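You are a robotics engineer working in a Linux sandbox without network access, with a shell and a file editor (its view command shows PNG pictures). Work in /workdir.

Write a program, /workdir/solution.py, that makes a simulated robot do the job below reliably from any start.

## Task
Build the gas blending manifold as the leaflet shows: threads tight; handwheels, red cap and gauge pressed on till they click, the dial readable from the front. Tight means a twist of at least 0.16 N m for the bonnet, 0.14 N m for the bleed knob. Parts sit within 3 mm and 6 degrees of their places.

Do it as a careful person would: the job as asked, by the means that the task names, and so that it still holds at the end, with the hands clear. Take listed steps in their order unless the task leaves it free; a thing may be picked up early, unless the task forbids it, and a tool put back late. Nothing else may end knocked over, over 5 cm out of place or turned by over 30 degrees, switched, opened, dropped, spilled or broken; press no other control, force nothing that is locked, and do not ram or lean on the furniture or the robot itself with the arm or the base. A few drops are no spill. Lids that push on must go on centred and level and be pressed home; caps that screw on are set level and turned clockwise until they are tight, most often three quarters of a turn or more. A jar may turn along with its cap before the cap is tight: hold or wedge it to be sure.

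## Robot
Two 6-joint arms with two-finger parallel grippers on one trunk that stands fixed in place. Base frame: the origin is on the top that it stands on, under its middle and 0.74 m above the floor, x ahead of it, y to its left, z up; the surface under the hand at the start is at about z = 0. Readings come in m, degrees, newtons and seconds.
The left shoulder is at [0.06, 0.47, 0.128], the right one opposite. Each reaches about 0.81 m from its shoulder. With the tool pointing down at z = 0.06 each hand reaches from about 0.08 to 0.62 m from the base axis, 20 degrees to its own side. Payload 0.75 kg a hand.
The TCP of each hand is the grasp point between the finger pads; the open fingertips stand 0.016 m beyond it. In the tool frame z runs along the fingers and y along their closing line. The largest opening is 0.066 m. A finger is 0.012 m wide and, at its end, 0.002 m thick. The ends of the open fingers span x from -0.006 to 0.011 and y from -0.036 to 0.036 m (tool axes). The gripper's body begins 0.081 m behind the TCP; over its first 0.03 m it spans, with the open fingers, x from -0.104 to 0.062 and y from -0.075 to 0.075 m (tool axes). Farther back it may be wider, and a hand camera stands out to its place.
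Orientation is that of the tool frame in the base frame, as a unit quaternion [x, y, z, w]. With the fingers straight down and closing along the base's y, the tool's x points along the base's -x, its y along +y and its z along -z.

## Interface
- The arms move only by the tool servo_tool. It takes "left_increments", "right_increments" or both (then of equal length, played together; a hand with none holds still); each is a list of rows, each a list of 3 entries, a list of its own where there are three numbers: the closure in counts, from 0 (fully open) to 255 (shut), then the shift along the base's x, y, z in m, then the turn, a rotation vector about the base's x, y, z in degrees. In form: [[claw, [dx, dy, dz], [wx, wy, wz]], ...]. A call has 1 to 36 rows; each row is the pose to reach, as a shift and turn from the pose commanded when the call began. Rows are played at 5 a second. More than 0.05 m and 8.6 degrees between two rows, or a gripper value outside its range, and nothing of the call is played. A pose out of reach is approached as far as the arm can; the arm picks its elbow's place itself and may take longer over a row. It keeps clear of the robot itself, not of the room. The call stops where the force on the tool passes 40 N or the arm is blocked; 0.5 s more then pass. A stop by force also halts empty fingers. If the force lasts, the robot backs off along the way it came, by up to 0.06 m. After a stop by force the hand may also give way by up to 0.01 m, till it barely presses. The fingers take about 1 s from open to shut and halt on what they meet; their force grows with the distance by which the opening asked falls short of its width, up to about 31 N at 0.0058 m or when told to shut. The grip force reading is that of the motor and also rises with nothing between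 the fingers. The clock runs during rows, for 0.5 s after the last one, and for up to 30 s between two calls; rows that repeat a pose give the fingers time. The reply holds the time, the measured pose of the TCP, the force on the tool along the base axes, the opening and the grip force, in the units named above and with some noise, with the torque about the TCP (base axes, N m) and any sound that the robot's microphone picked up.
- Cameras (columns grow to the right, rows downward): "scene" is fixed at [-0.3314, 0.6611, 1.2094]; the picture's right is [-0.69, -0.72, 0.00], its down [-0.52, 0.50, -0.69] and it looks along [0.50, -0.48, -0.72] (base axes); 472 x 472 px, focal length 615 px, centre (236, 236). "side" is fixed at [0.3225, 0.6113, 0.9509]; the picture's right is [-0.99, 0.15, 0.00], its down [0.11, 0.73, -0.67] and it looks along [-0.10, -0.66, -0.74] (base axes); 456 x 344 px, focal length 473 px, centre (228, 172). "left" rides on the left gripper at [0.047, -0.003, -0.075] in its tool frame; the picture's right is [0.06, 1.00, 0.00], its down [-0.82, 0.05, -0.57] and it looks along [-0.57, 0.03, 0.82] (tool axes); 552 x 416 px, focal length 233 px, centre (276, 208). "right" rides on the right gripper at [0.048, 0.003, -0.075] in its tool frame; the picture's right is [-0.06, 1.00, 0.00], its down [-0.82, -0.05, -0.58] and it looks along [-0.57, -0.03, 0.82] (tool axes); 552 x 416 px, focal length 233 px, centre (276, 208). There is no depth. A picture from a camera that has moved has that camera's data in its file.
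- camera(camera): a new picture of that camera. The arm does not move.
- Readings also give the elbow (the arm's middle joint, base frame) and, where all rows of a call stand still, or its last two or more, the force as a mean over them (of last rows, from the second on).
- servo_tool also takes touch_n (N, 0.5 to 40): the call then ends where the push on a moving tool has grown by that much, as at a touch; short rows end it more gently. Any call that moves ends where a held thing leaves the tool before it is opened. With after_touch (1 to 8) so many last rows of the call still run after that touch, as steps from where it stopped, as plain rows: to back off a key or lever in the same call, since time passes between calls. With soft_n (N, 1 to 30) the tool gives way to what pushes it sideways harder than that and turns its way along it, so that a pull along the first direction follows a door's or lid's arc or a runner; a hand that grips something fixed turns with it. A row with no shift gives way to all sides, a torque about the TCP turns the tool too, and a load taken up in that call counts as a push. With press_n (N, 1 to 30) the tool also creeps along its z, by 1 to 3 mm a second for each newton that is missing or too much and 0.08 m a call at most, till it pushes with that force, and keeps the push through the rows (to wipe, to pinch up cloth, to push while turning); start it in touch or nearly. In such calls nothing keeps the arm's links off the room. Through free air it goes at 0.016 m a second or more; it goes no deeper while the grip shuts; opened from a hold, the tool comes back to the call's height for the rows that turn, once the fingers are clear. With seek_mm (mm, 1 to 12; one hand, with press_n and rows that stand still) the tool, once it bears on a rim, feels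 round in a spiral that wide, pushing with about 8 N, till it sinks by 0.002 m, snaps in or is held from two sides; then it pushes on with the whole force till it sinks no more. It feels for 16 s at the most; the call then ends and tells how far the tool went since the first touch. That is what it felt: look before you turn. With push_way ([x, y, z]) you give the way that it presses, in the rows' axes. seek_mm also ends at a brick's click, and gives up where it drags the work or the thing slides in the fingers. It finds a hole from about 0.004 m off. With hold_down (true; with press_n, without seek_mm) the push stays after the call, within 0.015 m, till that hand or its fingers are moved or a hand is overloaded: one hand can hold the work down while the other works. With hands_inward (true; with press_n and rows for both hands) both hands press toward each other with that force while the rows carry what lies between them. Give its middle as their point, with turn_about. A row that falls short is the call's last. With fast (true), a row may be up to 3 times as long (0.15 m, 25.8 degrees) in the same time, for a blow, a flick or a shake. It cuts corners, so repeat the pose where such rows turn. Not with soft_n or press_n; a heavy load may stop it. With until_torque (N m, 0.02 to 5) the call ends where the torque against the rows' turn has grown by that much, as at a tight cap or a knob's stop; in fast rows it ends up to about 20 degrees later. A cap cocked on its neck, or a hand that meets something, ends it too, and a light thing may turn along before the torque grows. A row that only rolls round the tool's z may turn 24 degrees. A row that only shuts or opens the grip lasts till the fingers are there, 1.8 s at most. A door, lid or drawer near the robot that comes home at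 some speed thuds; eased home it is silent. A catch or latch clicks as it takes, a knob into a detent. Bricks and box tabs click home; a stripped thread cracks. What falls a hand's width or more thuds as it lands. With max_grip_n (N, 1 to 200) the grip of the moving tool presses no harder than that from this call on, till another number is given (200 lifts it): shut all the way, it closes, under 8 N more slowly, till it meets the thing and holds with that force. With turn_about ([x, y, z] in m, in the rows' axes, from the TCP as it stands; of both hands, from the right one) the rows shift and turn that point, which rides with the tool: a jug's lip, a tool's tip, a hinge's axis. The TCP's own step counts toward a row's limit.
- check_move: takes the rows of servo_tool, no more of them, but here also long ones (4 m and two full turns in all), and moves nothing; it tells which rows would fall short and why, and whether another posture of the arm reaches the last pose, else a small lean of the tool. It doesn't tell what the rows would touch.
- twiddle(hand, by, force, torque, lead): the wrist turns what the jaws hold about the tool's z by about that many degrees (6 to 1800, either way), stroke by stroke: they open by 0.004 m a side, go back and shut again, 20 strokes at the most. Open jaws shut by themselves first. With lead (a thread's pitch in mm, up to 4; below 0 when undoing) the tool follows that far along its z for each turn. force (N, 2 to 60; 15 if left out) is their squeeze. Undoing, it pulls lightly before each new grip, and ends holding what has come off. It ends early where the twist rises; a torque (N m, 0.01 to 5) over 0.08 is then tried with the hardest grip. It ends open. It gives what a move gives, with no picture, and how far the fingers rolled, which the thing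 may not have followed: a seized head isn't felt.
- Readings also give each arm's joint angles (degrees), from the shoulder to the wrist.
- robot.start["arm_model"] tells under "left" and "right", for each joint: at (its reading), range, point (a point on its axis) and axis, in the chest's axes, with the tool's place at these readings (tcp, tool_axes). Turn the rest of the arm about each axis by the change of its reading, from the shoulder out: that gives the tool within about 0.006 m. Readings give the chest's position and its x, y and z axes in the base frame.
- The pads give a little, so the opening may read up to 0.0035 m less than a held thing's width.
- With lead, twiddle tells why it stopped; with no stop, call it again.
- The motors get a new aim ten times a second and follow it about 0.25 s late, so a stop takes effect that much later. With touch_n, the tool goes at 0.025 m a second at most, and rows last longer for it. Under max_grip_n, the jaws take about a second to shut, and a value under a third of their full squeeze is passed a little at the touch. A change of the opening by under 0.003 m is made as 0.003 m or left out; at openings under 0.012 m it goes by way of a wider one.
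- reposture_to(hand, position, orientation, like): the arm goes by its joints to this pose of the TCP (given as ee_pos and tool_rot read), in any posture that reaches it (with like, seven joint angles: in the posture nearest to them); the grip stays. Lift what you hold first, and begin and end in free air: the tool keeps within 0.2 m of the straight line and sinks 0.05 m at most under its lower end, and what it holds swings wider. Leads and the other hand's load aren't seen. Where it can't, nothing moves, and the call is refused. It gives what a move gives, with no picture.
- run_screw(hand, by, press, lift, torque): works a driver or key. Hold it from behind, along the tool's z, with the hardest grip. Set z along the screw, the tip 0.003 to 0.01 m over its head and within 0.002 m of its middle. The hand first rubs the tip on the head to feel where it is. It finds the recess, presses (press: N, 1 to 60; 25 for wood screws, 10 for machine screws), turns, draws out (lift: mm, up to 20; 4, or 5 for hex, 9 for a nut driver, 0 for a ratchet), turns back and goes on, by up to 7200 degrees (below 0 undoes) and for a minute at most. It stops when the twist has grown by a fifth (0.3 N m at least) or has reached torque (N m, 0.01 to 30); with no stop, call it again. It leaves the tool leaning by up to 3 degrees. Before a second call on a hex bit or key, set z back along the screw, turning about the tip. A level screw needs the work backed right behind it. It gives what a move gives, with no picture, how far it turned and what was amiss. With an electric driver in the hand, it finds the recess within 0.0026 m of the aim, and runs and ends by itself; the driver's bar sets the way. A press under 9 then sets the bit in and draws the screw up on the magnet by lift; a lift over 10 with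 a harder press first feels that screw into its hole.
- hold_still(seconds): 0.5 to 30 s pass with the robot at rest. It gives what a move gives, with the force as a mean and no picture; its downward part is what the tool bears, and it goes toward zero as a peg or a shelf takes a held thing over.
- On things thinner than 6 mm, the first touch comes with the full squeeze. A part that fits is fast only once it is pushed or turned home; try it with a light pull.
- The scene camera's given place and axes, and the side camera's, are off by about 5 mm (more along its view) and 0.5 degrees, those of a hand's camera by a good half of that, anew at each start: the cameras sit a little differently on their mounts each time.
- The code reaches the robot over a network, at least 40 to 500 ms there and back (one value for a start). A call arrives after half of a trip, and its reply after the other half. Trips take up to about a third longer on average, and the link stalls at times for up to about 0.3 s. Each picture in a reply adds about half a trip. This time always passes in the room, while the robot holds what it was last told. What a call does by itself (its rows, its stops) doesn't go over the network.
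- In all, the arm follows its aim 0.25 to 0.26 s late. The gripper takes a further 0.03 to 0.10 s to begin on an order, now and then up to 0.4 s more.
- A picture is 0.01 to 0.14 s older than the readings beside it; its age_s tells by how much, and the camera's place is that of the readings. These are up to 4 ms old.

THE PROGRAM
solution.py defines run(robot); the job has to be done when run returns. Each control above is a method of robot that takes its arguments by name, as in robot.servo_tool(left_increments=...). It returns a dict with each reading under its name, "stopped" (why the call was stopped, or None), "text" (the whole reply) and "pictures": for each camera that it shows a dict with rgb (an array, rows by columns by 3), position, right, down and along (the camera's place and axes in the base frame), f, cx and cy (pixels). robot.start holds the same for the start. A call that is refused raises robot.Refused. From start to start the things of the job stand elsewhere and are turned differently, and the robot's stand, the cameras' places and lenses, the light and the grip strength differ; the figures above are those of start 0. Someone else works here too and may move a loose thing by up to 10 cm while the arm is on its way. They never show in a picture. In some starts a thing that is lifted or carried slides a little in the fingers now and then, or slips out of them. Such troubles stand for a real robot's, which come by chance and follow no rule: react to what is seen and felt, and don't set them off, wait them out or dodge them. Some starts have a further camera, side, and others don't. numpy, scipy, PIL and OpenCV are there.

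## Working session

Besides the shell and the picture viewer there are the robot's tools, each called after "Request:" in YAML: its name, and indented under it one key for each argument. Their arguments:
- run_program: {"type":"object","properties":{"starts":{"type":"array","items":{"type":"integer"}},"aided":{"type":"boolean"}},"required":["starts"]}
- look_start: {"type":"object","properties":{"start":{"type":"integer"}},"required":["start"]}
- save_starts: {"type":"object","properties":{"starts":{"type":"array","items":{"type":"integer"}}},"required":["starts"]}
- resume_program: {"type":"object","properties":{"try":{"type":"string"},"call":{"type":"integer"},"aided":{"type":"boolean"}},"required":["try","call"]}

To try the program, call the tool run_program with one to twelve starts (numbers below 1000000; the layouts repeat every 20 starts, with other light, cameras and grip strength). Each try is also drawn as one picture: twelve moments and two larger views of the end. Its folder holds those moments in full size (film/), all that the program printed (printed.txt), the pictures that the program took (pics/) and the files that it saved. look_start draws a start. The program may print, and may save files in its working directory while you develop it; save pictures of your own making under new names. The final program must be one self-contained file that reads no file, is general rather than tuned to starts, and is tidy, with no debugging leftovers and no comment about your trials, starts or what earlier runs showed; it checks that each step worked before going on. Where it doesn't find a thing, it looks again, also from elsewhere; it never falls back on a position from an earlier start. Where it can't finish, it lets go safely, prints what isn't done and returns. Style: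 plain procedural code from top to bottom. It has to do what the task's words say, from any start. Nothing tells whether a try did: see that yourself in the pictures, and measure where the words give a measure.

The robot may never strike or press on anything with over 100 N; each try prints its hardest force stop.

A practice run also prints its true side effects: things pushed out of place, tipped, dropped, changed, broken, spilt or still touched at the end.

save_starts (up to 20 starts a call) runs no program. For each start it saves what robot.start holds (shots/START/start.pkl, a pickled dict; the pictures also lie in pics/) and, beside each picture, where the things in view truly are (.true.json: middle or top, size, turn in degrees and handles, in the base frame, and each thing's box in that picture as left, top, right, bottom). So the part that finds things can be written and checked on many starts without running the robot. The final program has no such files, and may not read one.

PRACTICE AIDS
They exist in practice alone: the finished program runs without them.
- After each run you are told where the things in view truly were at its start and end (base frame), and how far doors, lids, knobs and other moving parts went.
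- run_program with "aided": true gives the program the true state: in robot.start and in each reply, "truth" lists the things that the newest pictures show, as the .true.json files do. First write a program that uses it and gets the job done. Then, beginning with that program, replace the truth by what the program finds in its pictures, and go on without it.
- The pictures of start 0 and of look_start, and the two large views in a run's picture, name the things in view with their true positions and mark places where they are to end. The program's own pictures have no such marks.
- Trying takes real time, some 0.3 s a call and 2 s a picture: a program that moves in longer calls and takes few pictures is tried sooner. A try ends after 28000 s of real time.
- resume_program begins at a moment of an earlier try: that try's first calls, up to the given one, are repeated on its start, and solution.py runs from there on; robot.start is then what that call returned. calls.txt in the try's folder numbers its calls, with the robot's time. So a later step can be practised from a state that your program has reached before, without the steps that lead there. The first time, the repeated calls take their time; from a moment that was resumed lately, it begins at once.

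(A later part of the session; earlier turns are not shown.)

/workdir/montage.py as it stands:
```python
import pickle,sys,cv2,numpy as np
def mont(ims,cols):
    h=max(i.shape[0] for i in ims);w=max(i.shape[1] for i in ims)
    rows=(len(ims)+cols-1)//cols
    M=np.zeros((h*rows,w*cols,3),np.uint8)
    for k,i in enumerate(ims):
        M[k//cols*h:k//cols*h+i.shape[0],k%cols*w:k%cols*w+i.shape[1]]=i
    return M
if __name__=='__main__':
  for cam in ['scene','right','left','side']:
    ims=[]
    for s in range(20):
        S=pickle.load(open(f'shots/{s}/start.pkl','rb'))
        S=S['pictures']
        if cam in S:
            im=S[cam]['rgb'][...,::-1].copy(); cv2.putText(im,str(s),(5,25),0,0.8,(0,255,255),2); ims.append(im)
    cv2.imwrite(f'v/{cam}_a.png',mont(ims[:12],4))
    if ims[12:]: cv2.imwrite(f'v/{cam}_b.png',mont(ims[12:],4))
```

```bash
cd /workdir; cat src/c_*.py src/d_*.py
```

```text
# ---------------------------------------------------------------- the shapes of the kit and the fingers

DARK, LIGHT, ANY = (-1 / 3,) * 3, (1 / 3,) * 3, (0, 0, 0)
COOL, BLUE, BRASS = (-0.8, 0, 1), (-1, -0.3, 1.3), (0.5, 0.5, -1)
GREEN, ORANGE, RED = (-1, 1, 0), (1, 0, -1), (1, -0.7, -0.3)

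BODY_TOP, BOSS_TOP, NIPPLE_TOP, MAT_TOP = 47.0, 58.7, 65.0, 8.0
VALVES = {"air": 48.0, "oxygen": -15.0, "helium": -78.0}
WHEELS = {"air": "black wheel", "oxygen": "green wheel", "helium": "orange wheel"}
BLEED, OUTLET, GAUGE = 102.0, 143.0, -139.0


def lathe(profile, tint, weight=1.0, group=None, y=0.0):
    """A round solid or marking from (radius, height) pairs."""
    return loft([circle(0, y, z, r) for r, z in profile], tint, group, weight, spacing=1.0)


def box(x, y, low, high, tint):
    return loft([rectangle(-x, x, -y, y, low), rectangle(-x, x, -y, y, high)], tint, weight=0.5)


def label(valve, tint):
    return loft([rectangle(-42.9, -26.9, VALVES[valve] - 26, VALVES[valve] + 26, 11)], tint, spacing=1.5)


def block_shape():
    """The bare block: x points to its back and y from the gauge to the outlet."""
    body = box(20.9, 160.7, 10.9, BODY_TOP, BLUE)
    body["weights"] *= (body["points"][:, 2] > BODY_TOP - 0.1) & (body["points"][:, 0] > -20.8)
    solids = [box(47.7, 167.3, 6.6, 10.9, COOL), body,
              label("air", DARK), label("oxygen", GREEN), label("helium", ORANGE)]
    for y, r in [(y, 9.9) for y in VALVES.values()] + [(BLEED, 4.9)]:
        solids.append(lathe([(r, BODY_TOP), (r, BOSS_TOP - 1), (r - 1, BOSS_TOP)], BRASS, y=y))
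    for y in OUTLET, GAUGE:
        solids += [lathe([(8.5, BODY_TOP), (8.5, 52)], ANY, 0.2, y, y),
                   lathe([(4.6, 52), (4.6, NIPPLE_TOP - 1), (3.6, NIPPLE_TOP)], ANY, 0.2, y, y),
                   lathe([(1.8, NIPPLE_TOP + 0.05)], DARK, y=y)]
    return solids


def mat_shape(half_width, pockets):
    """An empty mat with the nests that hold its smallest parts."""
    solids = [loft([rectangle(-114.9, 114.9, -half_width, half_width, MAT_TOP - 0.8)], COOL, weight=0.7)]
    for kind, x, y, _ in pockets:
        if kind in NESTS:
            radius, height = NESTS[kind]
            solids += moved([lathe([(radius, 0), (radius, height)], ANY, 0.4)], shift(x, y, MAT_TOP))
    return solids


def wheel_shape(tint, hub):
    return [lathe([(16.7, 0), (20, 5), (20, 16.6), (16.7, 20)], tint, 0.3), lathe([(8.95, 20.05)], hub)]


SHAPES = {
    "seat": [lathe([(4.8, 0), (5.8, 1.35), (5.8, 18.35), (5.3, 18.85)], ANY), lathe([(3.1, 18)], DARK),
             lathe([(5.5, 18.7)], LIGHT, 0.6)],
    "stem": [lathe([(7, 4.75), (7, 7.8)], ANY, 0.6, 0), lathe([(4.35, 7.8), (4.35, 32), (3.6, 32.7)], ANY, 0.6, 0),
             lathe([(3.45, 32.75)], ANY), lathe([(7, 7.7)], ANY, 0.6)],
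    "packing": [lathe([(7.35, 0.2), (7.75, 0.6), (7.75, 4.3), (7.35, 4.7)], ANY), lathe([(5, 4.5)], ANY)],
    "bonnet": [lathe([(13.3, 0.3), (13.5, 8), (13.5, 29.8), (12.3, 32.8), (9.4, 34)], ANY, 0.5),
               lathe([(5.3, 34.6)], ANY)],
    "black wheel": wheel_shape(DARK, ANY),
    "green wheel": wheel_shape(GREEN, (1, -1, 0)),
    "orange wheel": wheel_shape(ORANGE, (-1, 0, 1)),
    "knob": [lathe([(7.9, -0.3), (7.9, 9.5)], ANY, 1, 0), lathe([(12.05, 9.5), (12.05, 21.4)], ANY, 1, 0),
             lathe([(11.75, 21.7)], ANY)],
    "cap": [lathe([(8.65, 0), (8.65, 4.1)], RED, 1, 0), lathe([(8.1, 4.1), (7.4, 17.6), (6.65, 18.6)], RED, 1, 0)],
    "gauge": [lathe([(8, 0), (8, 25.2)], ANY, 0.3, 0), lathe([(24.7, 25.2), (24.7, 44.65)], DARK, 1, 0),
              lathe([(21.45, 43.8)], LIGHT)],
}

# Each mat: its half width, and its pockets as (kind of part, x, y, height of the part's foot).
MATS = {
    "valve mat": (84.8, [(kind, x, y, MAT_TOP + lift) for y in (-55, 0, 55)
                         for kind, x, lift in (("seat", -72, 0), ("stem", -14, 0), ("packing", 46, 9.2))]
                  + [("knob", 92, 35, MAT_TOP), ("cap", 92, -35, MAT_TOP)]),
    "manifold mat": (94.9, [("bonnet", -72, y, MAT_TOP) for y in (62, 0, -62)]
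                     + [("orange wheel", -8, 62, MAT_TOP), ("black wheel", -8, 0, MAT_TOP),
                        ("green wheel", -8, -62, MAT_TOP), ("gauge", 66, 0, MAT_TOP)]),
}

NESTS = {"seat": (10.5, 3.4), "stem": (7.0, 5.0), "packing": (6.2, 9.2)}

# For each kind of part: the width and the height at which the fingers' ends grip it, and the tool's usual lean.
GRIPS = {"seat": (11.4, 11.5, 30), "stem": (8.6, 16.0, 30), "packing": (15.2, -2.5, 30), "bonnet": (26.8, 18.0, 0),
         "knob": (23.6, 12.5, 30), "cap": (15.0, 9.5, 30), "gauge": (49.4, 30.0, 0),
         **{wheel: (39.5, 6.0, 0) for wheel in WHEELS.values()}}

# For each kind of part, heights of its foot over the table: where it would first meet the block, where it
# may catch on a rim, below which it has passed all rims, where it is set down, and where it ends.
HEIGHTS = {"seat": (58.7, 58.2, 54.0, 51.0, 48.7), "stem": (67.7, 67.7, 65.0, 63.7, 63.2),
           "packing": (96.2, 96.2, 92.0, 75.0, 71.0), "bonnet": (96.2, 64.5, 54.5, 51.8, 47.5),
           "knob": (58.7, 58.7, 56.3, 54.4, 47.0), "cap": (65.0, 64.0, 58.5, 53.0, 52.3),
           "gauge": (65.0, 64.0, 57.5, 52.5, 52.0),
           **{wheel: (96.2, 96.0, 89.0, 83.4, 82.0) for wheel in WHEELS.values()}}

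# For each threaded part: its pitch, and the middle and half the width of the hand's strokes (degrees).
THREADS = {"bonnet": (1.6, 30, 105), "knob": (1.25, 90, 45)}
DROPPED_IN = ("seat", "stem", "packing")

# For each kind of part, the tilts at which it can come to rest.
TILTS = {"seat": (0, 90, 180), "stem": (0, 96), "packing": (0,), "bonnet": (0, 90, 180), "knob": (0, 90, 180),
         "cap": (0, 93, 180), "gauge": (0, 56, 90, 180), **{wheel: (0, 180) for wheel in WHEELS.values()}}

FINGER_TIP = np.array([(-1.3, 0, 16), (8.7, 0, 16), (8.7, 1, 16), (-1.3, 1, 16)])
FINGER_ROOT = np.array([(-23.7, 6.2, -45), (20.7, 6.2, -45), (20.7, 29, -45), (-23.7, 29, -45)])


def finger_pair(rings, opening, **options):
    rings = np.array(rings) + [0, opening / 2, 0]
    return [loft((rings * [1, side, 1])[:, ::side], **options) for side in (1, -1)]


def finger_shape(opening):
    """The ends of the fingers in the tool's axes."""
    solids = finger_pair([FINGER_TIP + 0.55 * (FINGER_ROOT - FINGER_TIP), FINGER_TIP], opening,
                         tint=DARK, group="fingers", spacing=0.8)
    return [dict(s, weights=s["weights"] * (s["points"][:, 2] > -16)) for s in solids]


def hand_screens(opening):
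    """All of the hand that hides things from its camera, in the tool's axes."""
    return (finger_pair([FINGER_TIP + 1.3 * (FINGER_ROOT - FINGER_TIP), FINGER_TIP], opening, spacing=100)
            + finger_pair([rectangle(-26, 30, 5, 60, z) for z in (-70, -46)], opening, spacing=100))


# ---------------------------------------------------------------- the arm

SHOULDER = np.array([60.0, -470.0, 128.2])
LINKS = [(2, (0, 0, 0)), (1, (60, 0, 300)), (1, (0, 0, 300)), (2, (0, 0, 0)), (1, (0, 0, 200)), (2, (0, 0, 0))]
PLAY = np.array([0.14, 0.6, 0.4, 0.04, 0.12, 0.2])
SAG = np.array([0.0, -0.2, 0.0, 0.0, -0.85, 0.0])
RANGES = np.array([(-170, 170), (-100, 68), (24, 172), (-150, 150), (14, 122), (-165, 165)])
LENS = shift(47.6, 2.9, -75.2) @ turn(2, 93.45) @ turn(0, -35.12)


def forward(joints, with_slopes=False):
    """The right tool's pose at these joint angles, and how it changes with each of them."""
    pose, points, axes = shift(*SHOULDER), [], []
    for angle, (axis, link) in zip(joints, LINKS):
        points.append(pose[:3, 3])
        axes.append(pose[:3, axis])
        pose = pose @ turn(axis, angle) @ shift(*link)
    if not with_slopes:
        return pose
    return pose, np.c_[np.radians(np.cross(axes, pose[:3, 3] - points)), axes].T


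def backward(pose, joints):
    """The joint angles for a pose that lie nearest to the given ones."""
    for _ in range(40):
        now, slopes = forward(joints, True)
        step = np.linalg.solve(slopes.T @ slopes + 1e-5 * np.eye(6), slopes.T @ gap(now, pose))
        joints = joints + step.clip(-15, 15)
        if np.abs(step).max() < 1e-4:
            return joints
    raise Trouble("a pose is out of reach")


def bearing(pose):
    """The direction in which a pose lies from the shoulder."""
    return np.degrees(np.arctan2(pose[1, 3] - SHOULDER[1], pose[0, 3] - SHOULDER[0]))


def posture(pose):
    """The joint angles for a pose, or None where they would come near a limit."""
    if np.linalg.norm(carry(pose, (0, 0, -200)) - SHOULDER) > 602:
        return None
    roll = wrap(bearing(pose) - heading(pose @ turn(2, 90)) + 90)
    try:
        joints = backward(pose, np.array([bearing(pose), 0, 90, 0, 80, roll]))
    except Trouble:
        return None
    return joints if (joints > RANGES[:, 0]).all() and (joints < RANGES[:, 1]).all() else None


def upright(x, y, z, yaw, lean=0.0):
    """A tool pose that points down, or leans its tip towards the yaw's direction."""
    return shift(x, y, z) @ turn(2, yaw) @ turn(1, 180 - lean)


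def tool_pose(rig):
    return forward(rig.joints + rig.offsets)


def take_reading(rig, reply):
    pose = shift(*1000 * np.array(reply["right_ee_pos"]))
    pose[:3, :3] = Rotation.from_quat(reply["right_tool_rot"]).as_matrix()
    rig.joints = backward(pose, np.delete(reply["right_joint angles"], 2))
    rig.opening = 1000 * reply["right_grip_width"]
    rig.clicked = rig.clicked or "snap" in reply.get("text", "")
    rig.reply = reply
    return reply


def play_rows(rig, aims, claws=None, **options):
    """Commands a series of joint angles, as steps from the command that stands."""
    start, rows = forward(rig.joints + rig.slack + SAG), []
    for aim, claw in zip(aims, claws or [rig.claw] * len(aims)):
        step = gap(start, forward(aim + SAG))
        rows.append([int(claw), (step[:3] / 1000).tolist(), step[3:].tolist()])
    return take_reading(rig, rig.robot.servo_tool(right_increments=rows, **options))


def route(rig, goals, stride, swing):
    """Joint readings along straight lines through the goals."""
    pose, joints, path = tool_pose(rig), rig.joints + rig.offsets, [rig.joints]
    for goal in goals:
        way = gap(pose, goal)
        count = int(max(np.linalg.norm(way[:3]) / stride, np.linalg.norm(way[3:]) / swing)) + 1
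        for share in np.arange(1, count + 1) / count:
            between = shift(*pose[:3, 3]) @ nudge(share * way) @ shift(*-pose[:3, 3]) @ pose
            joints = backward(between, joints)
            path.append(joints - rig.offsets)
        pose = goal


def lead(path):
    """Commands for a path that run ahead of each joint by its friction."""
    return path[1:] + PLAY * np.clip(np.diff(path, axis=0) / 0.01, -1, 1)


def follow(rig, aims, goal, trust, **options):
    """Commands joint angles that are to lead to a goal.

    The share of the miss that trust gives is put down to the arm, and the next move makes up for it.
    """
    for first in range(0, len(aims), 36):
        some = aims[first:first + 36]
        reply = play_rows(rig, some, **options)
        rig.slack = some[-1] - rig.joints
        if reply["stopped"]:
            rig.slack = -SAG
            if "until_torque" in options and "torque" in reply["stopped"]:
                return reply
            raise Trouble("the arm was stopped: " + reply["stopped"])
    rig.slack -= trust * (goal - rig.joints)
    return reply


def move(rig, *goals, stride=30.0, relax=True, trust=1.0, **options):
    """Moves through the goals; relaxed, it leaves the joints unstrained, so that they do not creep."""
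    path = route(rig, goals, stride, 18.0 if "fast" in options else 6.5)
    aims = list(lead(path))
    return follow(rig, aims + [aims[-1], aims[-1], path[-1]] * relax, path[-1], trust, **options)


def sink(rig, goal, point, trust=0.4):
    """A short, exact move down to a goal, for the sake of one point of the tool.

    Shoulder and elbow never turn back, as their friction would spoil the move; the wrist makes up for them.
    """
    joints = rig.joints + rig.offsets
    pose, slopes = forward(joints, True)
    slopes[:3] += np.radians(np.cross(slopes[3:].T, pose[:3, :3] @ point)).T
    slopes *= np.array([3, 3, 2, 1, 1, 1])[:, None]
    least = [-np.inf, 0, 0, -np.inf, -np.inf, -np.inf]
    step = lsq_linear(slopes, slopes @ (backward(goal, joints) - joints), (least, np.inf), "bvls").x
    play = PLAY * np.clip(step / 0.01, -1, 1)
    play[1:3] = PLAY[1:3]
    count = int(np.linalg.norm(gap(pose, goal)[:3]) / 6) + 1
    aims = [rig.joints + play + step * (i + 1) / count for i in range(count)]
    return follow(rig, aims, rig.joints + step, trust)


def travel(rig, *goals):
    """Moves to distant poses, and turns the wrist the way that its joints allow."""
    joints = posture(goals[0])
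    if joints is None:
        raise Trouble("a pose is out of reach")
    halfway = forward((rig.joints + joints) / 2)
    halfway[:3, 3] = (tool_pose(rig) + goals[0])[:3, 3] / 2
    return move(rig, halfway, *goals)


def claw_counts(opening):
    return round(255 * (1 - min(opening, 66) / 66))


def set_claw(rig, opening, **options):
    """Eases the joints, then opens or shuts the fingers."""
    aim, before = rig.joints, rig.claw
    rig.claw = claw_counts(opening)
    reply = play_rows(rig, [aim] * 4, [before, before, rig.claw, rig.claw], **options)
    rig.slack = aim - rig.joints
    return reply


def lift(rig, height, **options):
    return move(rig, shift(0, 0, height) @ tool_pose(rig), **options)
```

```bash
cd /workdir; cat src/e_*.py src/f_*.py
```

```text
# ---------------------------------------------------------------- looking

def look(rig):
    """A new picture of the hand's camera, with the camera's place as calibrated."""
    view = make_view(rig.robot.camera(camera="right")["pictures"]["right"])
    tool = view["read"] @ inv(LENS)
    rig.biases.append((tool - forward(rig.joints))[:3, 3])
    view["joints"] = backward(shift(*-np.median(rig.biases, axis=0)) @ tool, rig.joints)
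    rig.joints, rig.slack = view["joints"], rig.slack + rig.joints - view["joints"]
    view["camera"] = tool_pose(rig) @ rig.lens
    view["screens"] = moved(hand_screens(rig.opening), inv(rig.lens))
    view["load"] = [s for part in rig.parts if part.holder == "hand"
                    for s in moved(SHAPES[part.kind], inv(rig.lens) @ part.pose, margin=1.5)]
    return view


def best_fit(view, solids, guesses, *settings, **options):
    fits = [fit_outline(view, solids, guess, *settings, **options) for guess in guesses]
    return max(fits, key=lambda fit: fit["share"] * min(fit["length"], 150))


def calibrate_lens(rig, view):
    """Finds where the camera sits on the hand from the outline of the fingers."""
    solids, guess, steps = finger_shape(rig.opening), inv(LENS), np.arange(-9, 9.1, 1.5)
    moves = np.array([shift(x, y, z) for x in steps for y in steps for z in steps[::2]])
    scores = outline_scores(view, outline(view, solids, guess), moves, 2.0)
    fit = best_fit(view, solids, moves[np.argsort(-scores)[:3]] @ guess, (5, 5, 5, 0.3, 0.3, 0.3), (5, 3, 2))
    if fit["share"] > 0.7:
        rig.lens = inv(fit["pose"])
        view["camera"] = tool_pose(rig) @ rig.lens
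        view["screens"] = moved(hand_screens(rig.opening), fit["pose"])
    return fit["share"] > 0.7


def candidates(view, solids, middle, span, step, yaws, count):
    """The likeliest distinct poses (in the camera's axes) of a thing that stands round a pose, with scores."""
    seen = inv(view["camera"]) @ middle
    line = outline(view, solids, seen, whole=True)
    thin = np.flatnonzero(line["weights"] > 0)
    line = {key: values[thin[::len(thin) // 120 + 1]] for key, values in line.items()}
    steps = np.arange(-span, span + 0.1, step)
    places = np.array([(x, y, yaw) for x in steps for y in steps for yaw in yaws])
    poses = np.array([turn(2, yaw) for yaw in yaws] * len(steps) ** 2)
    poses[:, :2, 3] = places[:, :2]
    poses = seen @ poses
    blur = round(2.4 * step * view["f"] / np.linalg.norm(seen[:3, 3])) / 4
    scores, found = outline_scores(view, line, poses @ inv(seen), blur), []
    for _ in range(count):
        best = scores.argmax()
        found.append((scores[best], poses[best]))
        scores[np.abs(places - places[best]).max(1) < 2.5 * step] = -1
    return found


def thing_shape(rig, name):
    """A mat or the block with the parts that are known to be on it."""
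    solids = list(rig.bare[name])
    for part in rig.parts:
        if part.holder == name:
            solids += moved(SHAPES[part.kind], part.pose, group=id(part))
    return solids


def level(pose):
    return shift(pose[0, 3], pose[1, 3], 0) @ turn(2, heading(pose))


def calibrate_arm(rig):
    """Finds the errors of the joint readings, and the things' places, that agree with all sightings."""
    names = sorted({name for name, _, _ in rig.sightings})

    def places(values):
        return {name: shift(x, y, 0) @ turn(2, yaw) for name, (x, y, yaw) in zip(names, values[6:].reshape(-1, 3))}

    def misfit(values):
        poses = places(values)
        errors = [gap(forward(joints + values[:6]), poses[name] @ tool) / [1, 1, 1, 0.3, 0.3, 0.3]
                  for name, joints, tool in rig.sightings]
        return np.r_[np.ravel(errors), values[:6] / [1.5, 0.5, 0.5, 4, 2.5, 2.5]]

    guess = [(*rig.places[name][:2, 3], heading(rig.places[name])) for name in names]
    values = least_squares(misfit, np.r_[rig.offsets, np.ravel(guess)], loss="soft_l1", f_scale=2).x
    rig.offsets = values[:6]
    rig.places.update(places(values))


def discover(rig, view, name, near, span):
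    """Searches a picture for the block or a mat round a pose, and gives its pose there or None."""
    solids = thing_shape(rig, name)
    marks = solids[2:8] if name == "block" else solids
    guesses = [inv(view["camera"]) @ near]
    if span:
        guesses += [pose for _, pose in candidates(view, marks, near, span, 6.0, np.arange(-32, 33, 4), 5)]
    fit = best_fit(view, solids, guesses, (15, 15, 15, 3, 3, 4), (10, 6, 4, 3), view["screens"] + view["load"])
    pose = view["camera"] @ fit["pose"]
    if fit["share"] < 0.55 or fit["length"] < 100 or pose[2, 2] < 0.985:
        return None
    rig.places[name] = level(pose)
    return pose


def locate(rig, view, name, focus, reaches):
    """The pose of the block or a mat as this picture shows it round a point of it, or None."""
    guess = inv(view["camera"]) @ rig.places[name]
    for settings in ((2, 2, 1.5, 0.4, 0.4, 0.6), reaches), ((8, 8, 3, 0.6, 0.6, 3), (24, 12, 6, 3, 2)):
        fit = fit_outline(view, thing_shape(rig, name), guess, *settings, view["screens"] + view["load"], focus)
        if fit["share"] > 0.5 and fit["length"] > 60:
            pose = view["camera"] @ fit["pose"]
            note('sight', name, f"{fit['share']:.2f}/{fit['length']:.0f}", gap(rig.places[name] @ shift(*focus), pose @ shift(*focus))) #dev
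            rig.places[name] = level(pose @ shift(*focus)) @ shift(-focus[0], -focus[1], 0)
            return pose
    note('NOT LOCATED', name, f"{fit['share']:.2f}/{fit['length']:.0f}") #dev
    return None


def dial_turn(view, pose):
    """How far the dial of a gauge (at a pose in the camera's axes) is turned, by its needle at zero."""
    needle = [(r, 0, 44.8) for r in np.arange(4, 16, 0.5)]
    tail = [(-r, side, 44.8) for r in range(4, 9) for side in (-0.6, 0, 0.6)]
    angles = np.arange(-180, 180)
    at = pixels(view, np.array([carry(pose @ turn(2, 135 + angle), needle + tail) for angle in angles]))
    light = cv2.remap(view["smooth"], at.astype(np.float32), None, cv2.INTER_LINEAR).mean(2)
    return angles[(light ** 3).mean(1).argmin()]


def fit_part(view, kind, guesses, spread, reaches=(4, 2, 2), screens=()):
    """Fits a part's outline from guessed poses in the base frame, and gives its pose and the share found."""
    fit = best_fit(view, SHAPES[kind], inv(view["camera"]) @ np.array(guesses), spread, reaches,
                   view["screens"] + list(screens), (0, 0, GRIPS[kind][1]))
    pose = view["camera"] @ fit["pose"]
    note('  fit', kind, f"{fit['share']:.2f}/{fit['length']:.0f}", gap(np.eye(4), inv(guesses[0] @ shift(0, 0, GRIPS[kind][1])) @ pose @ shift(0, 0, GRIPS[kind][1])), dial_turn(view, fit["pose"]) if kind == 'gauge' else ''); view['fits'].append(view['fits'][[f['share'] for f in view['fits']].index(fit['share'])]) #dev
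    if kind == "gauge":
        pose = pose @ turn(2, dial_turn(view, fit["pose"]))
    return pose, fit["share"] * (fit["length"] > 10)


# ---------------------------------------------------------------- getting ready

def new_rig(robot):
    """All that the program knows about the arm and the things."""
    rig = SimpleNamespace(robot=robot, offsets=np.zeros(6), slack=np.zeros(6), lens=LENS, claw=0,
                          clicked=False, biases=[], places={}, sightings=[], parts=[], bare={"block": block_shape()})
    for name, (half_width, pockets) in MATS.items():
        rig.bare[name] = mat_shape(half_width, pockets)
        rig.parts += [SimpleNamespace(kind=kind, holder=name, pose=shift(x, y, z), in_place=False)
                      for kind, x, y, z in pockets]
    take_reading(rig, robot.start)
    return rig


def park_left_arm(rig):
    """Takes the left hand out of the right arm's way."""
    way = np.array([0.35, 0.47, 0.3]) - rig.reply["left_ee_pos"]
    if way[1] > 0.1:
        count = int(np.linalg.norm(way) / 0.04) + 1
        rig.robot.servo_tool(left_increments=[[0, (way * (i + 1) / count).tolist(), [0, 0, 0]] for i in range(count)])


def calibrate_on(rig, view, name, near, span):
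    """Searches a picture for the block or a mat, and calibrates the arm on it."""
    pose = discover(rig, view, name, near, span)
    if pose is not None:
        rig.sightings.append((name, view["joints"], inv(pose) @ view["camera"] @ inv(rig.lens)))
        calibrate_arm(rig)
    return pose is not None


def survey(rig):
    """Finds the block and the mats, and calibrates the camera and the arm on the way."""
    park_left_arm(rig)
    lens_known = False
    spots = [(320, -250), (280, -150), (280, -350), (350, -200), (250, -250)]
    for x, y in spots:
        move(rig, upright(x, y, 250, 0))
        view = look(rig)
        lens_known = lens_known or calibrate_lens(rig, view)
        if lens_known and calibrate_on(rig, view, "block", shift(x, y, 0), 130):
            break
    else:
        raise Trouble("the block was not found")
    block = rig.places["block"]
    for y, yaw, lean in (60, 0, 20), (-60, 0, 0), (0, 50, 10):
        move(rig, block @ upright(10, y, 150, yaw, lean))
        calibrate_on(rig, look(rig), "block", rig.places["block"], 0)
    for name, side, yaw, lean in ("valve mat", 1, 50, 15), ("manifold mat", -1, 0, 0):
        for x, y in (0, 280), (0, 220), (-60, 280), (60, 280), (0, 340):
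            middle = shift(block[0, 3] + x, block[1, 3] + side * y, 0)
            move(rig, middle @ upright(0, 0, 200, yaw, lean))
            if calibrate_on(rig, look(rig), name, middle, 90):
                break
        else:
            raise Trouble(f"the {name} was not found")
```

```bash
cd /workdir; cat src/g_*.py src/h_*.py
```

```text
# ---------------------------------------------------------------- choosing poses of the hand

CARRY_HEIGHT = 125.0


def obstacles(rig, spared=None):
    """Points all over the block, the nests and the parts that are not in the hand."""
    solids = [s for name in rig.places for s in moved(rig.bare[name], rig.places[name])]
    solids += [s for part in rig.parts if part.holder in rig.places and part is not spared
               for s in moved(SHAPES[part.kind], rig.places[part.holder] @ part.pose)]
    return np.vstack([s["points"] for s in solids if not s["flat"]])


def clearance(pose, opening, points):
    """How far the hand at a pose stays from the points."""
    hand = hand_screens(opening) + [loft([rectangle(-104, 62, -75, 75, z) for z in (-111, -81)], spacing=200)]
    points = carry(inv(pose), points)
    return min((points @ s["normals"].T - s["offsets"]).max(1).min() for s in hand)


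def choose(rig, options, opening, spared=None, rise=0.0):
    """Of (cost, tool pose) pairs, the cheapest pose that is clear and in reach, also when raised."""
    points, best, least = obstacles(rig, spared), None, np.inf
    for cost, pose in sorted(options, key=lambda option: option[0]):
        if cost < least and posture(pose) is not None and posture(shift(0, 0, rise) @ pose) is not None:
            cost += 30 * max(0.0, 2 - clearance(pose, opening, points))
            if cost < least:
                best, least = pose, cost
    if best is None:
        raise Trouble("no pose of the hand reaches there")
    note('  chose', round(least), 'yaw', round(heading(best @ turn(2, 90)) - 90), 'lean', round(np.degrees(np.arccos(-best[2, 2]))), 'room', round(clearance(best, opening, points), 1)) #dev
    return best


def rise_clear(rig):
    """Lifts the hand straight up till it, and what it holds, can pass over everything."""
    ends = [(0, 0, 16)] + [part.pose[:3, 3] for part in rig.parts if part.holder == "hand"]
    low = carry(tool_pose(rig), ends)[:, 2].min()
    if low < CARRY_HEIGHT - 15:
        lift(rig, CARRY_HEIGHT - 5 - low, stride=15)


def overlook(rig, spot, distance):
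    """A picture of a spot from a distance, with the spot in the part that the fingers leave free."""
    back = shift(0.21 * distance - 47.6, 0, 75 - 0.98 * distance)
    ahead = bearing(shift(*spot))
    options = [(abs(yaw) + 3 * abs(lean), upright(*spot, ahead + yaw, lean) @ back)
               for yaw in (0, -40, 40, -80, 80) for lean in (-12, 0, 15, 30, 45)]
    goal = choose(rig, options, rig.opening)
    rise_clear(rig)
    travel(rig, shift(0, 0, max(0.0, CARRY_HEIGHT + 10 - goal[2, 3])) @ goal, goal)
    return look(rig)


def rediscover(rig, name):
    """Looks for the block or a mat round the place where it was last seen."""
    last = rig.places[name]
    for x, y in (0, 0), (-70, 0), (70, 0), (0, -90), (0, 90):
        near = shift(x, y, 0) @ last
        if discover(rig, overlook(rig, near[:3, 3], 330), name, near, 110) is not None:
            return
    raise Trouble(f"the {name} was not found")


# ---------------------------------------------------------------- finding a part that is not in its place

def resting(kind, tilt):
    """The pose of a part that rests at a tilt, with its middle over the origin."""
    points = carry(turn(1, tilt), np.vstack([s["points"] for s in SHAPES[kind]]))
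    return shift(-(points[:, 0].min() + points[:, 0].max()) / 2, 0, -points[:, 2].min()) @ turn(1, tilt)


def floor_height(rig, point):
    """The height of what lies under a point: the block, its plate, a mat or the table."""
    tops = [("block", 21, 161, BODY_TOP), ("block", 48, 167, 10.9)]
    for name, x, y, height in tops + [(name, 115, half_width, MAT_TOP) for name, (half_width, _) in MATS.items()]:
        if (np.abs(carry(inv(rig.places[name]), point)[:2]) < (x, y)).all():
            return height
    return 0.0


def spot_part(rig, view, part, middle, span, step, count):
    """Where a picture may show a part round a point, as (share, level pose, tilt), the likeliest first."""
    eye, taken = view["camera"][:3, 3], obstacles(rig, part)[::7]
    tiles = np.arange(-span, span, 20 * step) + min(span, 10 * step)
    guesses = []
    for tilt in TILTS[part.kind]:
        for yaw in range(0, 360, 15) if tilt % 180 else [0]:
            solids = moved(SHAPES[part.kind], turn(2, yaw) @ resting(part.kind, tilt))
            for x, y in [(x, y) for x in tiles for y in tiles]:
                centre = middle + (x, y, 0)
                centre[2] = floor_height(rig, centre)
                for score, pose in candidates(view, solids, shift(*centre), min(span, 10 * step), step, [0], 2):
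                    guesses.append((score, (view["camera"] @ pose)[:3, 3], yaw, tilt))
    found, tried = [], []
    for _, point, yaw, tilt in sorted(guesses, key=lambda guess: -guess[0]):
        point = eye + (point - eye) * (floor_height(rig, point) - eye[2]) / (point[2] - eye[2])
        solids = moved(SHAPES[part.kind], resting(part.kind, tilt))
        pose = shift(*point) @ turn(2, yaw)
        inner = carry(inv(pose), taken)
        if any(((inner @ s["normals"].T - s["offsets"]).max(1) < -2).any() for s in solids if not s["flat"]):
            continue
        if sum(np.linalg.norm(point - other) < 10 and tilt == lying for other, lying in tried) >= 4:
            continue
        tried.append((point, tilt))
        fit = fit_outline(view, solids, inv(view["camera"]) @ pose, (3, 3, 0.3, 0.3, 0.3, 8 if tilt % 180 else 0.1),
                          (4, 2, 2), view["screens"])
        found.append((fit["share"] * (fit["length"] > 20), view["camera"] @ fit["pose"], tilt))
        if len(found) == count:
            break
    return sorted(found, key=lambda hit: -hit[0])


def erase_known(rig, view):
    """Paints the block, the nests and the parts whose places are known out of a picture."""
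    mask = np.zeros(view["rgb"].shape[:2], np.uint8)
    for name in rig.places:
        for s in moved(thing_shape(rig, name), inv(view["camera"]) @ rig.places[name]):
            if not s["flat"] and s["radius"] < 60 and s["points"][:, 2].min() > 15:
                cv2.fillConvexPoly(mask, cv2.convexHull(pixels(view, s["points"]).round().astype(np.int32)), 255)
    rgb = cv2.inpaint(view["rgb"], cv2.dilate(mask, np.ones((5, 5), np.uint8)), 3, cv2.INPAINT_TELEA)
    return dict(view, smooth=cv2.GaussianBlur(rgb.astype(np.float32), (0, 0), 0.7))


def find(rig, part):
    """Searches for a lost part, first round its last known place and then all over the work area."""
    last, checked = part.pose[:3, 3] * (1, 1, 0), []
    name = min(MATS, key=lambda mat: np.linalg.norm(rig.places[mat][:3, 3] - last))
    for middle in [last]:
        view = erase_known(rig, overlook(rig, middle, 290))
        hits = spot_part(rig, view, part, middle, 120, 3.0, 40)
        note('  hits', [(round(float(h[0]), 2), h[1][:2, 3].round().tolist(), h[2]) for h in hits[:6]]) #dev
        for share, pose, _ in hits[:8]:
            point = pose[:3, 3]
            if share < 0.4 or any(np.linalg.norm(point - other) < 12 for other in checked):
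                continue
            checked.append(point)
            close = spot_part(rig, erase_known(rig, overlook(rig, point, 160)), part, point, 12, 1.5, 12)
            note('  close', [(round(float(h[0]), 2), h[1][:2, 3].round().tolist(), h[2]) for h in close[:6]]) #dev
            if close and close[0][0] > 0.55:
                part.holder, part.pose = name, inv(rig.places[name]) @ close[0][1] @ resting(part.kind, close[0][2])
                return
    raise Trouble(f"the {part.kind} was not found")
```

```bash
cd /workdir; cat src/i_*.py src/j_*.py src/z_*.py
```

```text
# ---------------------------------------------------------------- taking a part

def grip_pose(kind, yaw, lean):
    """The tool's pose in the axes of the part that it grips."""
    contact = 5.0 if lean else 1.0 if kind in THREADS else 3.7
    return upright(0, 0, GRIPS[kind][1], yaw, lean) @ shift(-contact, 0, -16)


def choose_grip(rig, part, spot):
    """A grip, in the axes of a part that stands at a spot, for which the hand has room."""
    width, _, usual = GRIPS[part.kind]
    first = bearing(spot) - heading(spot) if usual else -heading(spot)
    yaws = [(abs(yaw) / 2, first + yaw) for yaw in range(-120, 121, 15)]
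    if part.kind == "gauge":
        yaws = [(abs(yaw) + 5 * (side < 0), side + yaw) for side in (90, -90) for yaw in range(-30, 31, 15)]
    floor, options = floor_height(rig, spot[:3, 3]), []
    for cost, yaw in yaws:
        for lean in 0, 20, 30, 40, 48:
            pose = spot @ grip_pose(part.kind, yaw, lean)
            short = max(0.0, floor + 0.5 - carry(pose, FINGER_TIP)[:, 2].min())
            options.append((cost + 2 * abs(lean - usual) + 50 * short, shift(0, 0, short) @ pose))
    return inv(spot) @ choose(rig, options, width + 18, part, CARRY_HEIGHT - spot[2, 3])


def squared(pose, kind):
    """A held part's pose as the flat pads leave it: midway between them and parallel to them."""
    x, _, z = carry(pose, (0, 0, GRIPS[kind][1]))
    return shift(x, 0, z) @ turn(1, np.degrees(np.arctan2(pose[0, 2], pose[2, 2]))) @ shift(0, 0, -GRIPS[kind][1])


def track(rig, view, part, slips, spread):
    """Corrects the held part's pose, which can only slide along the pads and swing between them."""
    if part.kind == "cap":  # the grip squeezes it out of its shape
        return
    forth, up, swing = spread
    guesses = [tool_pose(rig) @ part.pose @ slip for slip in slips]
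    pose, share = fit_part(view, part.kind, guesses, (forth, 0.02, up, 0.02, swing, 0.02), (3, 2, 2))
    if share > 0.45:
        part.pose = squared(inv(tool_pose(rig)) @ pose, part.kind)


def bare_screens(rig, view, name, pose):
    """What of the block or a mat hides a part that stands in it."""
    return moved([s for s in rig.bare[name] if not s["flat"]], inv(view["camera"]) @ pose, margin=0.0)


def lose(part, pose, why):
    part.holder, part.pose, part.in_place = None, pose, False
    raise Trouble(f"the {part.kind} {why}")


def check_hold(rig, part):
    if rig.opening < GRIPS[part.kind][0] - 4.5:
        lose(part, tool_pose(rig), "slipped out of the fingers")


def pick(rig, part):
    """Takes a part that stands upright, and lifts it to the height for carrying."""
    name, width = part.holder, GRIPS[part.kind][0]
    spot = rig.places[name] @ part.pose
    grip = choose_grip(rig, part, spot)
    rise_clear(rig)
    rig.claw = claw_counts(width + 18)
    travel(rig, shift(0, 0, max(45, CARRY_HEIGHT - spot[2, 3])) @ spot @ grip, shift(0, 0, 40) @ spot @ grip)
    for height, reaches in (9, (6, 3, 2)), (0.5, (3, 2)):
        view = look(rig)
        place = locate(rig, view, name, part.pose[:3, 3], reaches)
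        place = rig.places[name] if place is None else place
        spot, share = fit_part(view, part.kind, [place @ part.pose], (1, 1, 0.1, 0.5, 0.5, 0.1),
                               screens=bare_screens(rig, view, name, place))
        if share < 0.4:
            lose(part, place @ part.pose, "is not where it was")
        sink(rig, shift(0, 0, height) @ spot @ grip, FINGER_TIP[0], 0.7)
    for _ in range(3):
        note('   at', gap(spot @ grip, tool_pose(rig))) #dev
        if gap(spot @ grip, tool_pose(rig))[2] < 1:
            break
        sink(rig, spot @ grip, FINGER_TIP[0])
    note('before close', gap(spot @ grip, tool_pose(rig))) #dev
    set_claw(rig, 0)
    state(rig, 'closed') #dev
    if abs(rig.opening - width + 1) > 3:
        lose(part, spot, "was not gripped")
    part.grip_yaw = heading(inv(spot) @ tool_pose(rig) @ turn(2, 90)) - 90
    part.holder, part.pose = "hand", squared(inv(tool_pose(rig)) @ spot, part.kind)
    track(rig, look(rig), part, [shift(x, 0, 0) for x in (0, -1.5, 1.5)], (0.7, 0.05, 0.1))
    note('in hand', gap(np.eye(4), turn(2, -part.grip_yaw) @ grip @ part.pose), part.grip_yaw) #dev
    move(rig, shift(0, 0, 15) @ tool_pose(rig), shift(0, 0, max(20, CARRY_HEIGHT - spot[2, 3])) @ tool_pose(rig),
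         stride=15)
    check_hold(rig, part)


# ---------------------------------------------------------------- putting a part in its place

SLIDES = [shift(0, 0, z) for z in (0, -2, -4, -6, 2)]


def sight_block(rig, focus, reaches=(6, 3, 2)):
    """A new picture, and the block's pose in it."""
    view = look(rig)
    block = locate(rig, view, "block", focus, reaches)
    if block is None:
        rediscover(rig, "block")
        raise Trouble("the block is not where it was")
    return view, block


def choose_hold(rig, part, y):
    """The tool's pose, in the block's axes, that holds the part on its axis at height zero."""
    width, rest = GRIPS[part.kind][0], HEIGHTS[part.kind][3]
    vertical = part.pose[2, 2] < -0.99
    best = sum(THREADS[part.kind][1:]) if vertical and part.kind in THREADS else 0 if vertical else 30
    yaws = [part.grip_yaw] if part.kind == "gauge" else range(best - 180, best + 180, 15)
    foot = rig.places["block"] @ shift(0, y, rest)
    options = [(abs(yaw - best) / 2, foot @ turn(2, yaw) @ inv(part.pose)) for yaw in yaws]
    return heading(inv(foot) @ choose(rig, options, width + 14, rise=CARRY_HEIGHT + 5 - rest) @ part.pose)


def hover(rig, part, y):
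    """Brings the held part over its place, and gives the axis of that place as seen from there."""
    top, yaw = HEIGHTS[part.kind][0], choose_hold(rig, part, y)

    def hold(block, height):
        return block @ shift(0, y, height) @ turn(2, yaw) @ inv(part.pose)

    rise_clear(rig)
    travel(rig, hold(rig.places["block"], CARRY_HEIGHT + 5), hold(rig.places["block"], max(top + 25, 105)))
    for first in True, False:
        check_hold(rig, part)
        view, block = sight_block(rig, (0, y, top), (6, 3, 2) if first else (3, 2))
        track(rig, view, part, SLIDES, (0.5, 2, 2))
        if first:
            sink(rig, hold(block, top + 10), part.pose[:3, 3], 0.7)
    return block @ shift(0, y, 0) @ turn(2, yaw)


def foot_place(rig, part, axis):
    return (inv(axis) @ tool_pose(rig) @ part.pose)[:3, 3]


def lower(rig, part, axis, aim, low, step=2.5):
    """Lowers the held part, with its foot aimed beside an axis, till it is borne or low enough."""
    stalls, drag = 0, 4.0
    for _ in range(40):
        before = foot_place(rig, part, axis)[2]
        if before < low + 0.7 or stalls == 4:
            break
        down = min(step, before - low)
        force = sink(rig, axis @ shift(*aim, before - down) @ inv(part.pose), part.pose[:3, 3])["right_contact_force"][2]
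        note('  down', foot_place(rig, part, axis), rig.reply['right_contact_force'], gap(axis, tool_pose(rig) @ part.pose)[3:5], extra(rig.reply)) #dev
        if before - foot_place(rig, part, axis)[2] > 0.4 * down:
            stalls, drag = 0, min(force, drag + 1)
        else:
            stalls = 4 if force > drag + 4 else stalls + 1
    check_hold(rig, part)
    return foot_place(rig, part, axis)


def next_aim(misses):
    """The likeliest place of the opening, beside where it was seen, after the part has caught at some places."""
    grid = np.mgrid[-3:3.1:0.2, -3:3.1:0.2].reshape(2, -1).T
    belief = np.exp(-0.5 * np.square(grid / (1.1, 0.8)).sum(1))
    for miss in misses:
        belief *= 1 - 0.85 * np.exp(-0.5 * np.square((grid - miss) / 0.7).sum(1))
    return grid[belief.argmax()]


def insert(rig, part, y):
    """Lowers the held part into its place; where it catches on a rim, it is lifted and tried a little aside."""
    axis = hover(rig, part, y)
    _, rim, passed, rest, _ = HEIGHTS[part.kind]
    rig.clicked, misses = False, []
    lower(rig, part, axis, np.zeros(2), rim + 5.5, 15)
    for _ in range(9):
        aim = next_aim(misses)
        foot = lower(rig, part, axis, aim, max(rest, passed - 3) if part.kind in DROPPED_IN else rest - 4)
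        if foot[2] < passed:
            note('PASSED', part.kind, len(misses), foot); track(rig, look(rig), SimpleNamespace(**vars(part)), SLIDES, (0.5, 2, 2)) #dev
            if part.kind in DROPPED_IN:
                lower(rig, part, axis, foot[:2], rest, 5)
            return axis @ turn(2, heading(rig.places["block"]) - heading(axis))
        note('BLOCKED', part.kind, foot, 'aim', aim) #dev
        misses.append(foot[:2])
        aside = axis[:3, :2] @ (next_aim(misses) - foot[:2])
        move(rig, shift(0, 0, 3) @ tool_pose(rig), shift(*aside + (0, 0, 3.5)) @ tool_pose(rig), relax=False, trust=0.5)
    raise Trouble(f"the {part.kind} does not go in")


def press(rig, part):
    """Pushes the held part down harder and harder till it clicks."""
    stiffness = np.radians([43, 285, 227, 10, 37, 10])
    start = rig.joints
    torques = np.degrees(forward(start + rig.offsets, True)[1][2]) * -1e-3
    for force in range(8, 41, 4):
        if rig.clicked:
            return
        aim = start + torques * force / stiffness
        reply = play_rows(rig, [aim] * 3)
        rig.slack = -SAG if reply["stopped"] else aim - rig.joints
        note('  push', force, gap(forward(start), forward(rig.joints)), reply.get('right_mean force'), round(rig.opening, 1), extra(reply)) #dev
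        if reply["stopped"] or np.linalg.norm(gap(forward(start), forward(rig.joints))[:3]) > 5:
            break
    if not rig.clicked:
        raise Trouble(f"the {part.kind} does not click")


def tighten(rig):
    """Raises the twist in small steps, and tells whether the thread withstands it."""
    twists = []
    for _ in range(14):
        aim = rig.joints + rig.slack + [0, 0, 0, 0, 0, 1.2]
        twists.append(play_rows(rig, [aim])["right_moment"][2])
        rig.slack = aim - rig.joints
        note(f'  tighten {rig.joints[5]:.1f}', rig.reply['right_moment'], extra(rig.reply)) #dev
        if twists[-1] > 0.29:
            return True
    return np.mean(twists[-4:]) > 0.22


def screw(rig, part, axis):
    """Turns a part that sits on its thread stroke by stroke till it is tight."""
    pitch, middle, half = THREADS[part.kind]
    home, y = HEIGHTS[part.kind][4], part.pose[1, 3]

    def yaw():
        return middle + wrap(heading(inv(axis) @ tool_pose(rig)) - 180 - middle)

    most = 360 * ((part.pose[2, 3] - home) / pitch + 2.5)
    for _ in range(int(most / (2 * half)) + 2):
        if rig.claw == 255:
            before, by = rig.joints[5], yaw() - middle + half
            down = pitch * by / 360 + 0.1
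            reply = move(rig, *[shift(0, 0, -k * down) @ tool_pose(rig) @ turn(2, by * k) for k in (0.5, 1)],
                         relax=False, trust=0, until_torque=0.15)
            part.pose = shift(0, y, max(home, part.pose[2, 3] - pitch * (rig.joints[5] - before) / 360))
            note(f'  turned {rig.joints[5] - before:.0f}', part.pose[2, 3].round(1), (inv(axis) @ tool_pose(rig) @ inv(grip_pose(part.kind, 0, 0)))[:3, 3], reply['right_contact_force'], reply['right_moment'], round(rig.opening, 1), extra(reply)) #dev
            if reply["stopped"] and tighten(rig):
                return
            set_claw(rig, GRIPS[part.kind][0] + 14)
        start, foot = yaw(), axis @ shift(0, 0, part.pose[2, 3])
        move(rig, *[foot @ grip_pose(part.kind, start + (middle + half - start) * k, 0) for k in (0.5, 1)], fast=True)
        set_claw(rig, 0)
    part.in_place = False
    raise Trouble(f"the {part.kind} does not get tight")


def inspect(rig, part):
    """Measures the height of a part in its place, and gives the axis of that place."""
    y = part.pose[1, 3]
    view, block = sight_block(rig, part.pose[:3, 3])
    pose, share = fit_part(view, part.kind, [block @ part.pose @ shift(0, 0, z) for z in (0, 3, 6, -3)],
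                           (0.5, 0.5, 3, 2, 2, 0.1), screens=bare_screens(rig, view, "block", block))
    pose = inv(block) @ pose
    if share < 0.4 or np.hypot(pose[0, 3], pose[1, 3] - y) > 3 or pose[2, 2] < np.cos(np.radians(6)):
        lose(part, block @ part.pose, "is not in its place")
    part.pose = shift(0, y, pose[2, 3]) @ turn(2, heading(pose))
    return block @ shift(0, y, 0)


def reach_for_thread(rig, part):
    """Brings the open fingers, pointing down, round a part that sits on its thread."""
    grip = grip_pose(part.kind, THREADS[part.kind][1], 0)
    axis = rig.places["block"] @ shift(0, part.pose[1, 3], 0)
    rig.claw = claw_counts(GRIPS[part.kind][0] + 14)
    rise_clear(rig)
    travel(rig, axis @ shift(0, 0, part.pose[2, 3] + 50) @ grip)
    for height in 10, 0:
        axis = inspect(rig, part)
        move(rig, axis @ shift(0, 0, part.pose[2, 3] + height) @ grip, stride=12)
    return axis


def let_go(rig, part):
    set_claw(rig, GRIPS[part.kind][0] + 14)
    lift(rig, 35, stride=12)


def mount(rig, part, y):
    """Takes a part from wherever it is to its place, makes it fast and checks it."""
    *_, rest, home = HEIGHTS[part.kind]
    axis = None
    if not part.in_place:
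        if part.holder is None:
            find(rig, part)
        if part.holder != "hand":
            pick(rig, part)
        axis = insert(rig, part, y)
        if part.kind not in DROPPED_IN and part.kind not in THREADS:
            press(rig, part)
        part.holder, part.in_place = "block", True
        part.pose = shift(0, y, rest if part.kind in THREADS else home)
        if part.kind not in THREADS or tool_pose(rig)[2, 2] > -0.995:
            let_go(rig, part)
            axis = None
    if part.kind in THREADS:
        screw(rig, part, reach_for_thread(rig, part) if axis is None else axis)
        let_go(rig, part)
    inspect(rig, part)
    if abs(part.pose[2, 3] - home) > 2.5:
        part.in_place = part.kind in THREADS
        raise Trouble(f"the {part.kind} is not down in its place")
    part.pose = shift(0, y, home)


# ---------------------------------------------------------------- the job

STEPS = ([(kind, y) for kind in ("seat", "stem", "packing", "bonnet") for y in VALVES.values()]
         + [(WHEELS[gas], y) for gas, y in VALVES.items()] + [("knob", BLEED), ("cap", OUTLET), ("gauge", GAUGE)])


def do_step(rig, kind, y):
    """Mounts one part, and tries again after a mishap."""
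    part = next(part for part in rig.parts if part.kind == kind and not part.in_place)
    for _ in range(5):
        try:
            return mount(rig, part, y)
        except Trouble as trouble:
            print(f"Trying again: {trouble}.")
            look(rig) #dev
            if part.holder != "hand":
                set_claw(rig, max(rig.opening, GRIPS[kind][0]) + 14)
            rise_clear(rig)
    raise Trouble(f"the {kind} could not be mounted")


# ================================================================ dev harness
import pickle, time
np.set_printoptions(precision=2, suppress=True, linewidth=200)
DEV = SimpleNamespace(calls=[], views=[], n=0, t0=time.time(), fits=[])
_print = print
_out = []
def print(*a):
    _out.append(' '.join(str(x) for x in a))
    open('dev.txt', 'w').write('\n'.join(_out) + '\n')
class Logged:
    def __init__(s, r): s.r = r; s.start = r.start; s.Refused = r.Refused
    def __getattr__(s, name):
        def call(**k):
            o = getattr(s.r, name)(**k); DEV.n += 1
            DEV.calls.append((name, k, {a: b for a, b in o.items() if a != 'pictures'}))
            return o
        return call
_look, _fit = look, fit_outline
def look(rig):
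    v = _look(rig); v['n'] = DEV.n; v['fits'] = []; v['opening'] = rig.opening; v['lens'] = rig.lens; DEV.views.append(v); return v
def fit_outline(view, *a, **k):
    f = _fit(view, *a, **k)
    if 'fits' in view: view['fits'].append(dict(pose=f['pose'], share=f['share'], length=f['length'], hit=f['hit'].astype(np.float16), line=dict(points=f['line']['points'].astype(np.float32))))
    return f
def dump():
    keep = ('rgb', 'read', 'f', 'centre', 'joints', 'camera', 'n', 'fits', 'opening', 'lens')
    pickle.dump((DEV.calls, [{k: v[k] for k in keep} for v in DEV.views]), open('log.pkl', 'wb'))
def checkpoint(rig, name):
    d = {k: v for k, v in vars(rig).items() if k not in ('robot', 'bare', 'reply')}
    pickle.dump(d, open(f'cp_{name}.pkl', 'wb')); print('checkpoint', name, 'call', DEV.n + getattr(DEV, 'base', 0))
def extra(reply):
    return ' | '.join(l for l in reply['text'].split('\n') if not l.startswith(('t:', 'left', 'right_', 'chest', 'right joints')))
def state(rig, tag=''):
    r = rig.reply
    print(f"[{DEV.n}] t={r['t']} {tag} pos", tool_pose(rig)[:3, 3], 'F', r.get('right_mean force', r['right_contact_force']), 'M', r['right_moment'], 'w', round(rig.opening, 1), r['right_gripper_force'], extra(r))
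def run(robot):
    try:
        main(Logged(robot))
    except Exception:
        import traceback; print(traceback.format_exc())
    finally:
        dump(); _print(_out[-1][-150:] if _out else '', 'real time', round(time.time() - DEV.t0))
def resume(robot, path):
    rig = new_rig(robot)
    d = pickle.load(open(path, 'rb')); vars(rig).update(d); take_reading(rig, robot.start)
    return rig
def note(*a):
    print(f'[{DEV.n} v{len(DEV.views) - 1}]', *a)
def truth(rig, word='', camera='right'):
    r = rig.robot.camera(camera=camera)
    if camera != 'right' and camera in r['pictures']:
        cv2.imwrite(f'{camera}_{DEV.n}.png', np.asarray(r['pictures'][camera]['rgb'])[..., ::-1])
    return [(t['name'], t['centre'], t['yaw'], t['tilt']) for t in r.get('truth', []) if word in str(t)]
```

```bash
cd /workdir; cat lib.py; ls runs | tail -30
```

```text
import glob,pickle,sys
for f in sorted(glob.glob('/workdir/src/[a-y]_*.py')): exec(compile(open(f).read(),f,'exec'))
from montage import mont
np.set_printoptions(precision=2,suppress=True,linewidth=180)
def load(run):
    d=glob.glob(f'/workdir/runs/*{run}*')[-1]
    calls,views=pickle.load(open(d+'/log.pkl','rb'))
    return calls,views
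def revive(v):
    v['smooth']=cv2.GaussianBlur(v['rgb'].astype(np.float32),(0,0),0.7);v['screens']=moved(hand_screens(v['opening']),inv(v['lens']));return v
def draw(view,fits,scale=2,gamma=0.75,crop=None,text=''):
    im=(255*(view['rgb'][...,::-1]/255.)**gamma).astype(np.uint8)
    im=cv2.resize(im,None,fx=scale,fy=scale,interpolation=cv2.INTER_CUBIC)
    for f in fits:
        l=f['line'] if 'line' in f else f
        hit=f.get('hit',np.ones(len(l['points'])))
        for p,h in zip(pixels(view,l['points']),hit):
            cv2.circle(im,tuple(np.round(((p+.5)*scale-.5)*8).astype(int).tolist()),4 if scale<3 else 7,(0,255,0) if h>0.4 else (255,0,255),-1,cv2.LINE_AA,3)
    if crop is not None:
        c=((np.array(crop[:2])+.5)*scale).astype(int); r=int(crop[2]*scale)
        im=cv2.copyMakeBorder(im,r,r,r,r,cv2.BORDER_CONSTANT); c=np.clip(c,0,[im.shape[1]-2*r,im.shape[0]-2*r]); im=im[c[1]:c[1]+2*r,c[0]:c[0]+2*r]
    im=im[::-1,::-1].copy(); cv2.putText(im,text,(4,16),0,0.5,(0,255,255),1,cv2.LINE_AA)
    return im
def show(run,idx,cols=4,scale=4,r=55,fits=True,at=(3.7,0,22),out='v/a.png',gamma=0.75):
    calls,views=load(run); ims=[]
    for i in idx:
        v=views[i]; c=pixels(v,carry(inv(v['lens']),at))
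        ims.append(draw(v,v['fits'] if fits else [],scale,gamma,crop=(*c,r),text=f"{i} n{v['n']}"))
    cv2.imwrite(out,mont(ims,cols))
010_start2
011_start1
012_start1
013_start1
014_start1
015_start1
016_start1
017_start1
018_start3
018_start4
019_start4
020_start1
020_start2
020_start3
021_start0
021_start2
021_start3
021_start4
021_start5
021_start6
021_start7
021_start8
022_start2
022_start6
023_start4
023_start5
024_start11
024_start12
024_start14
024_start4
```

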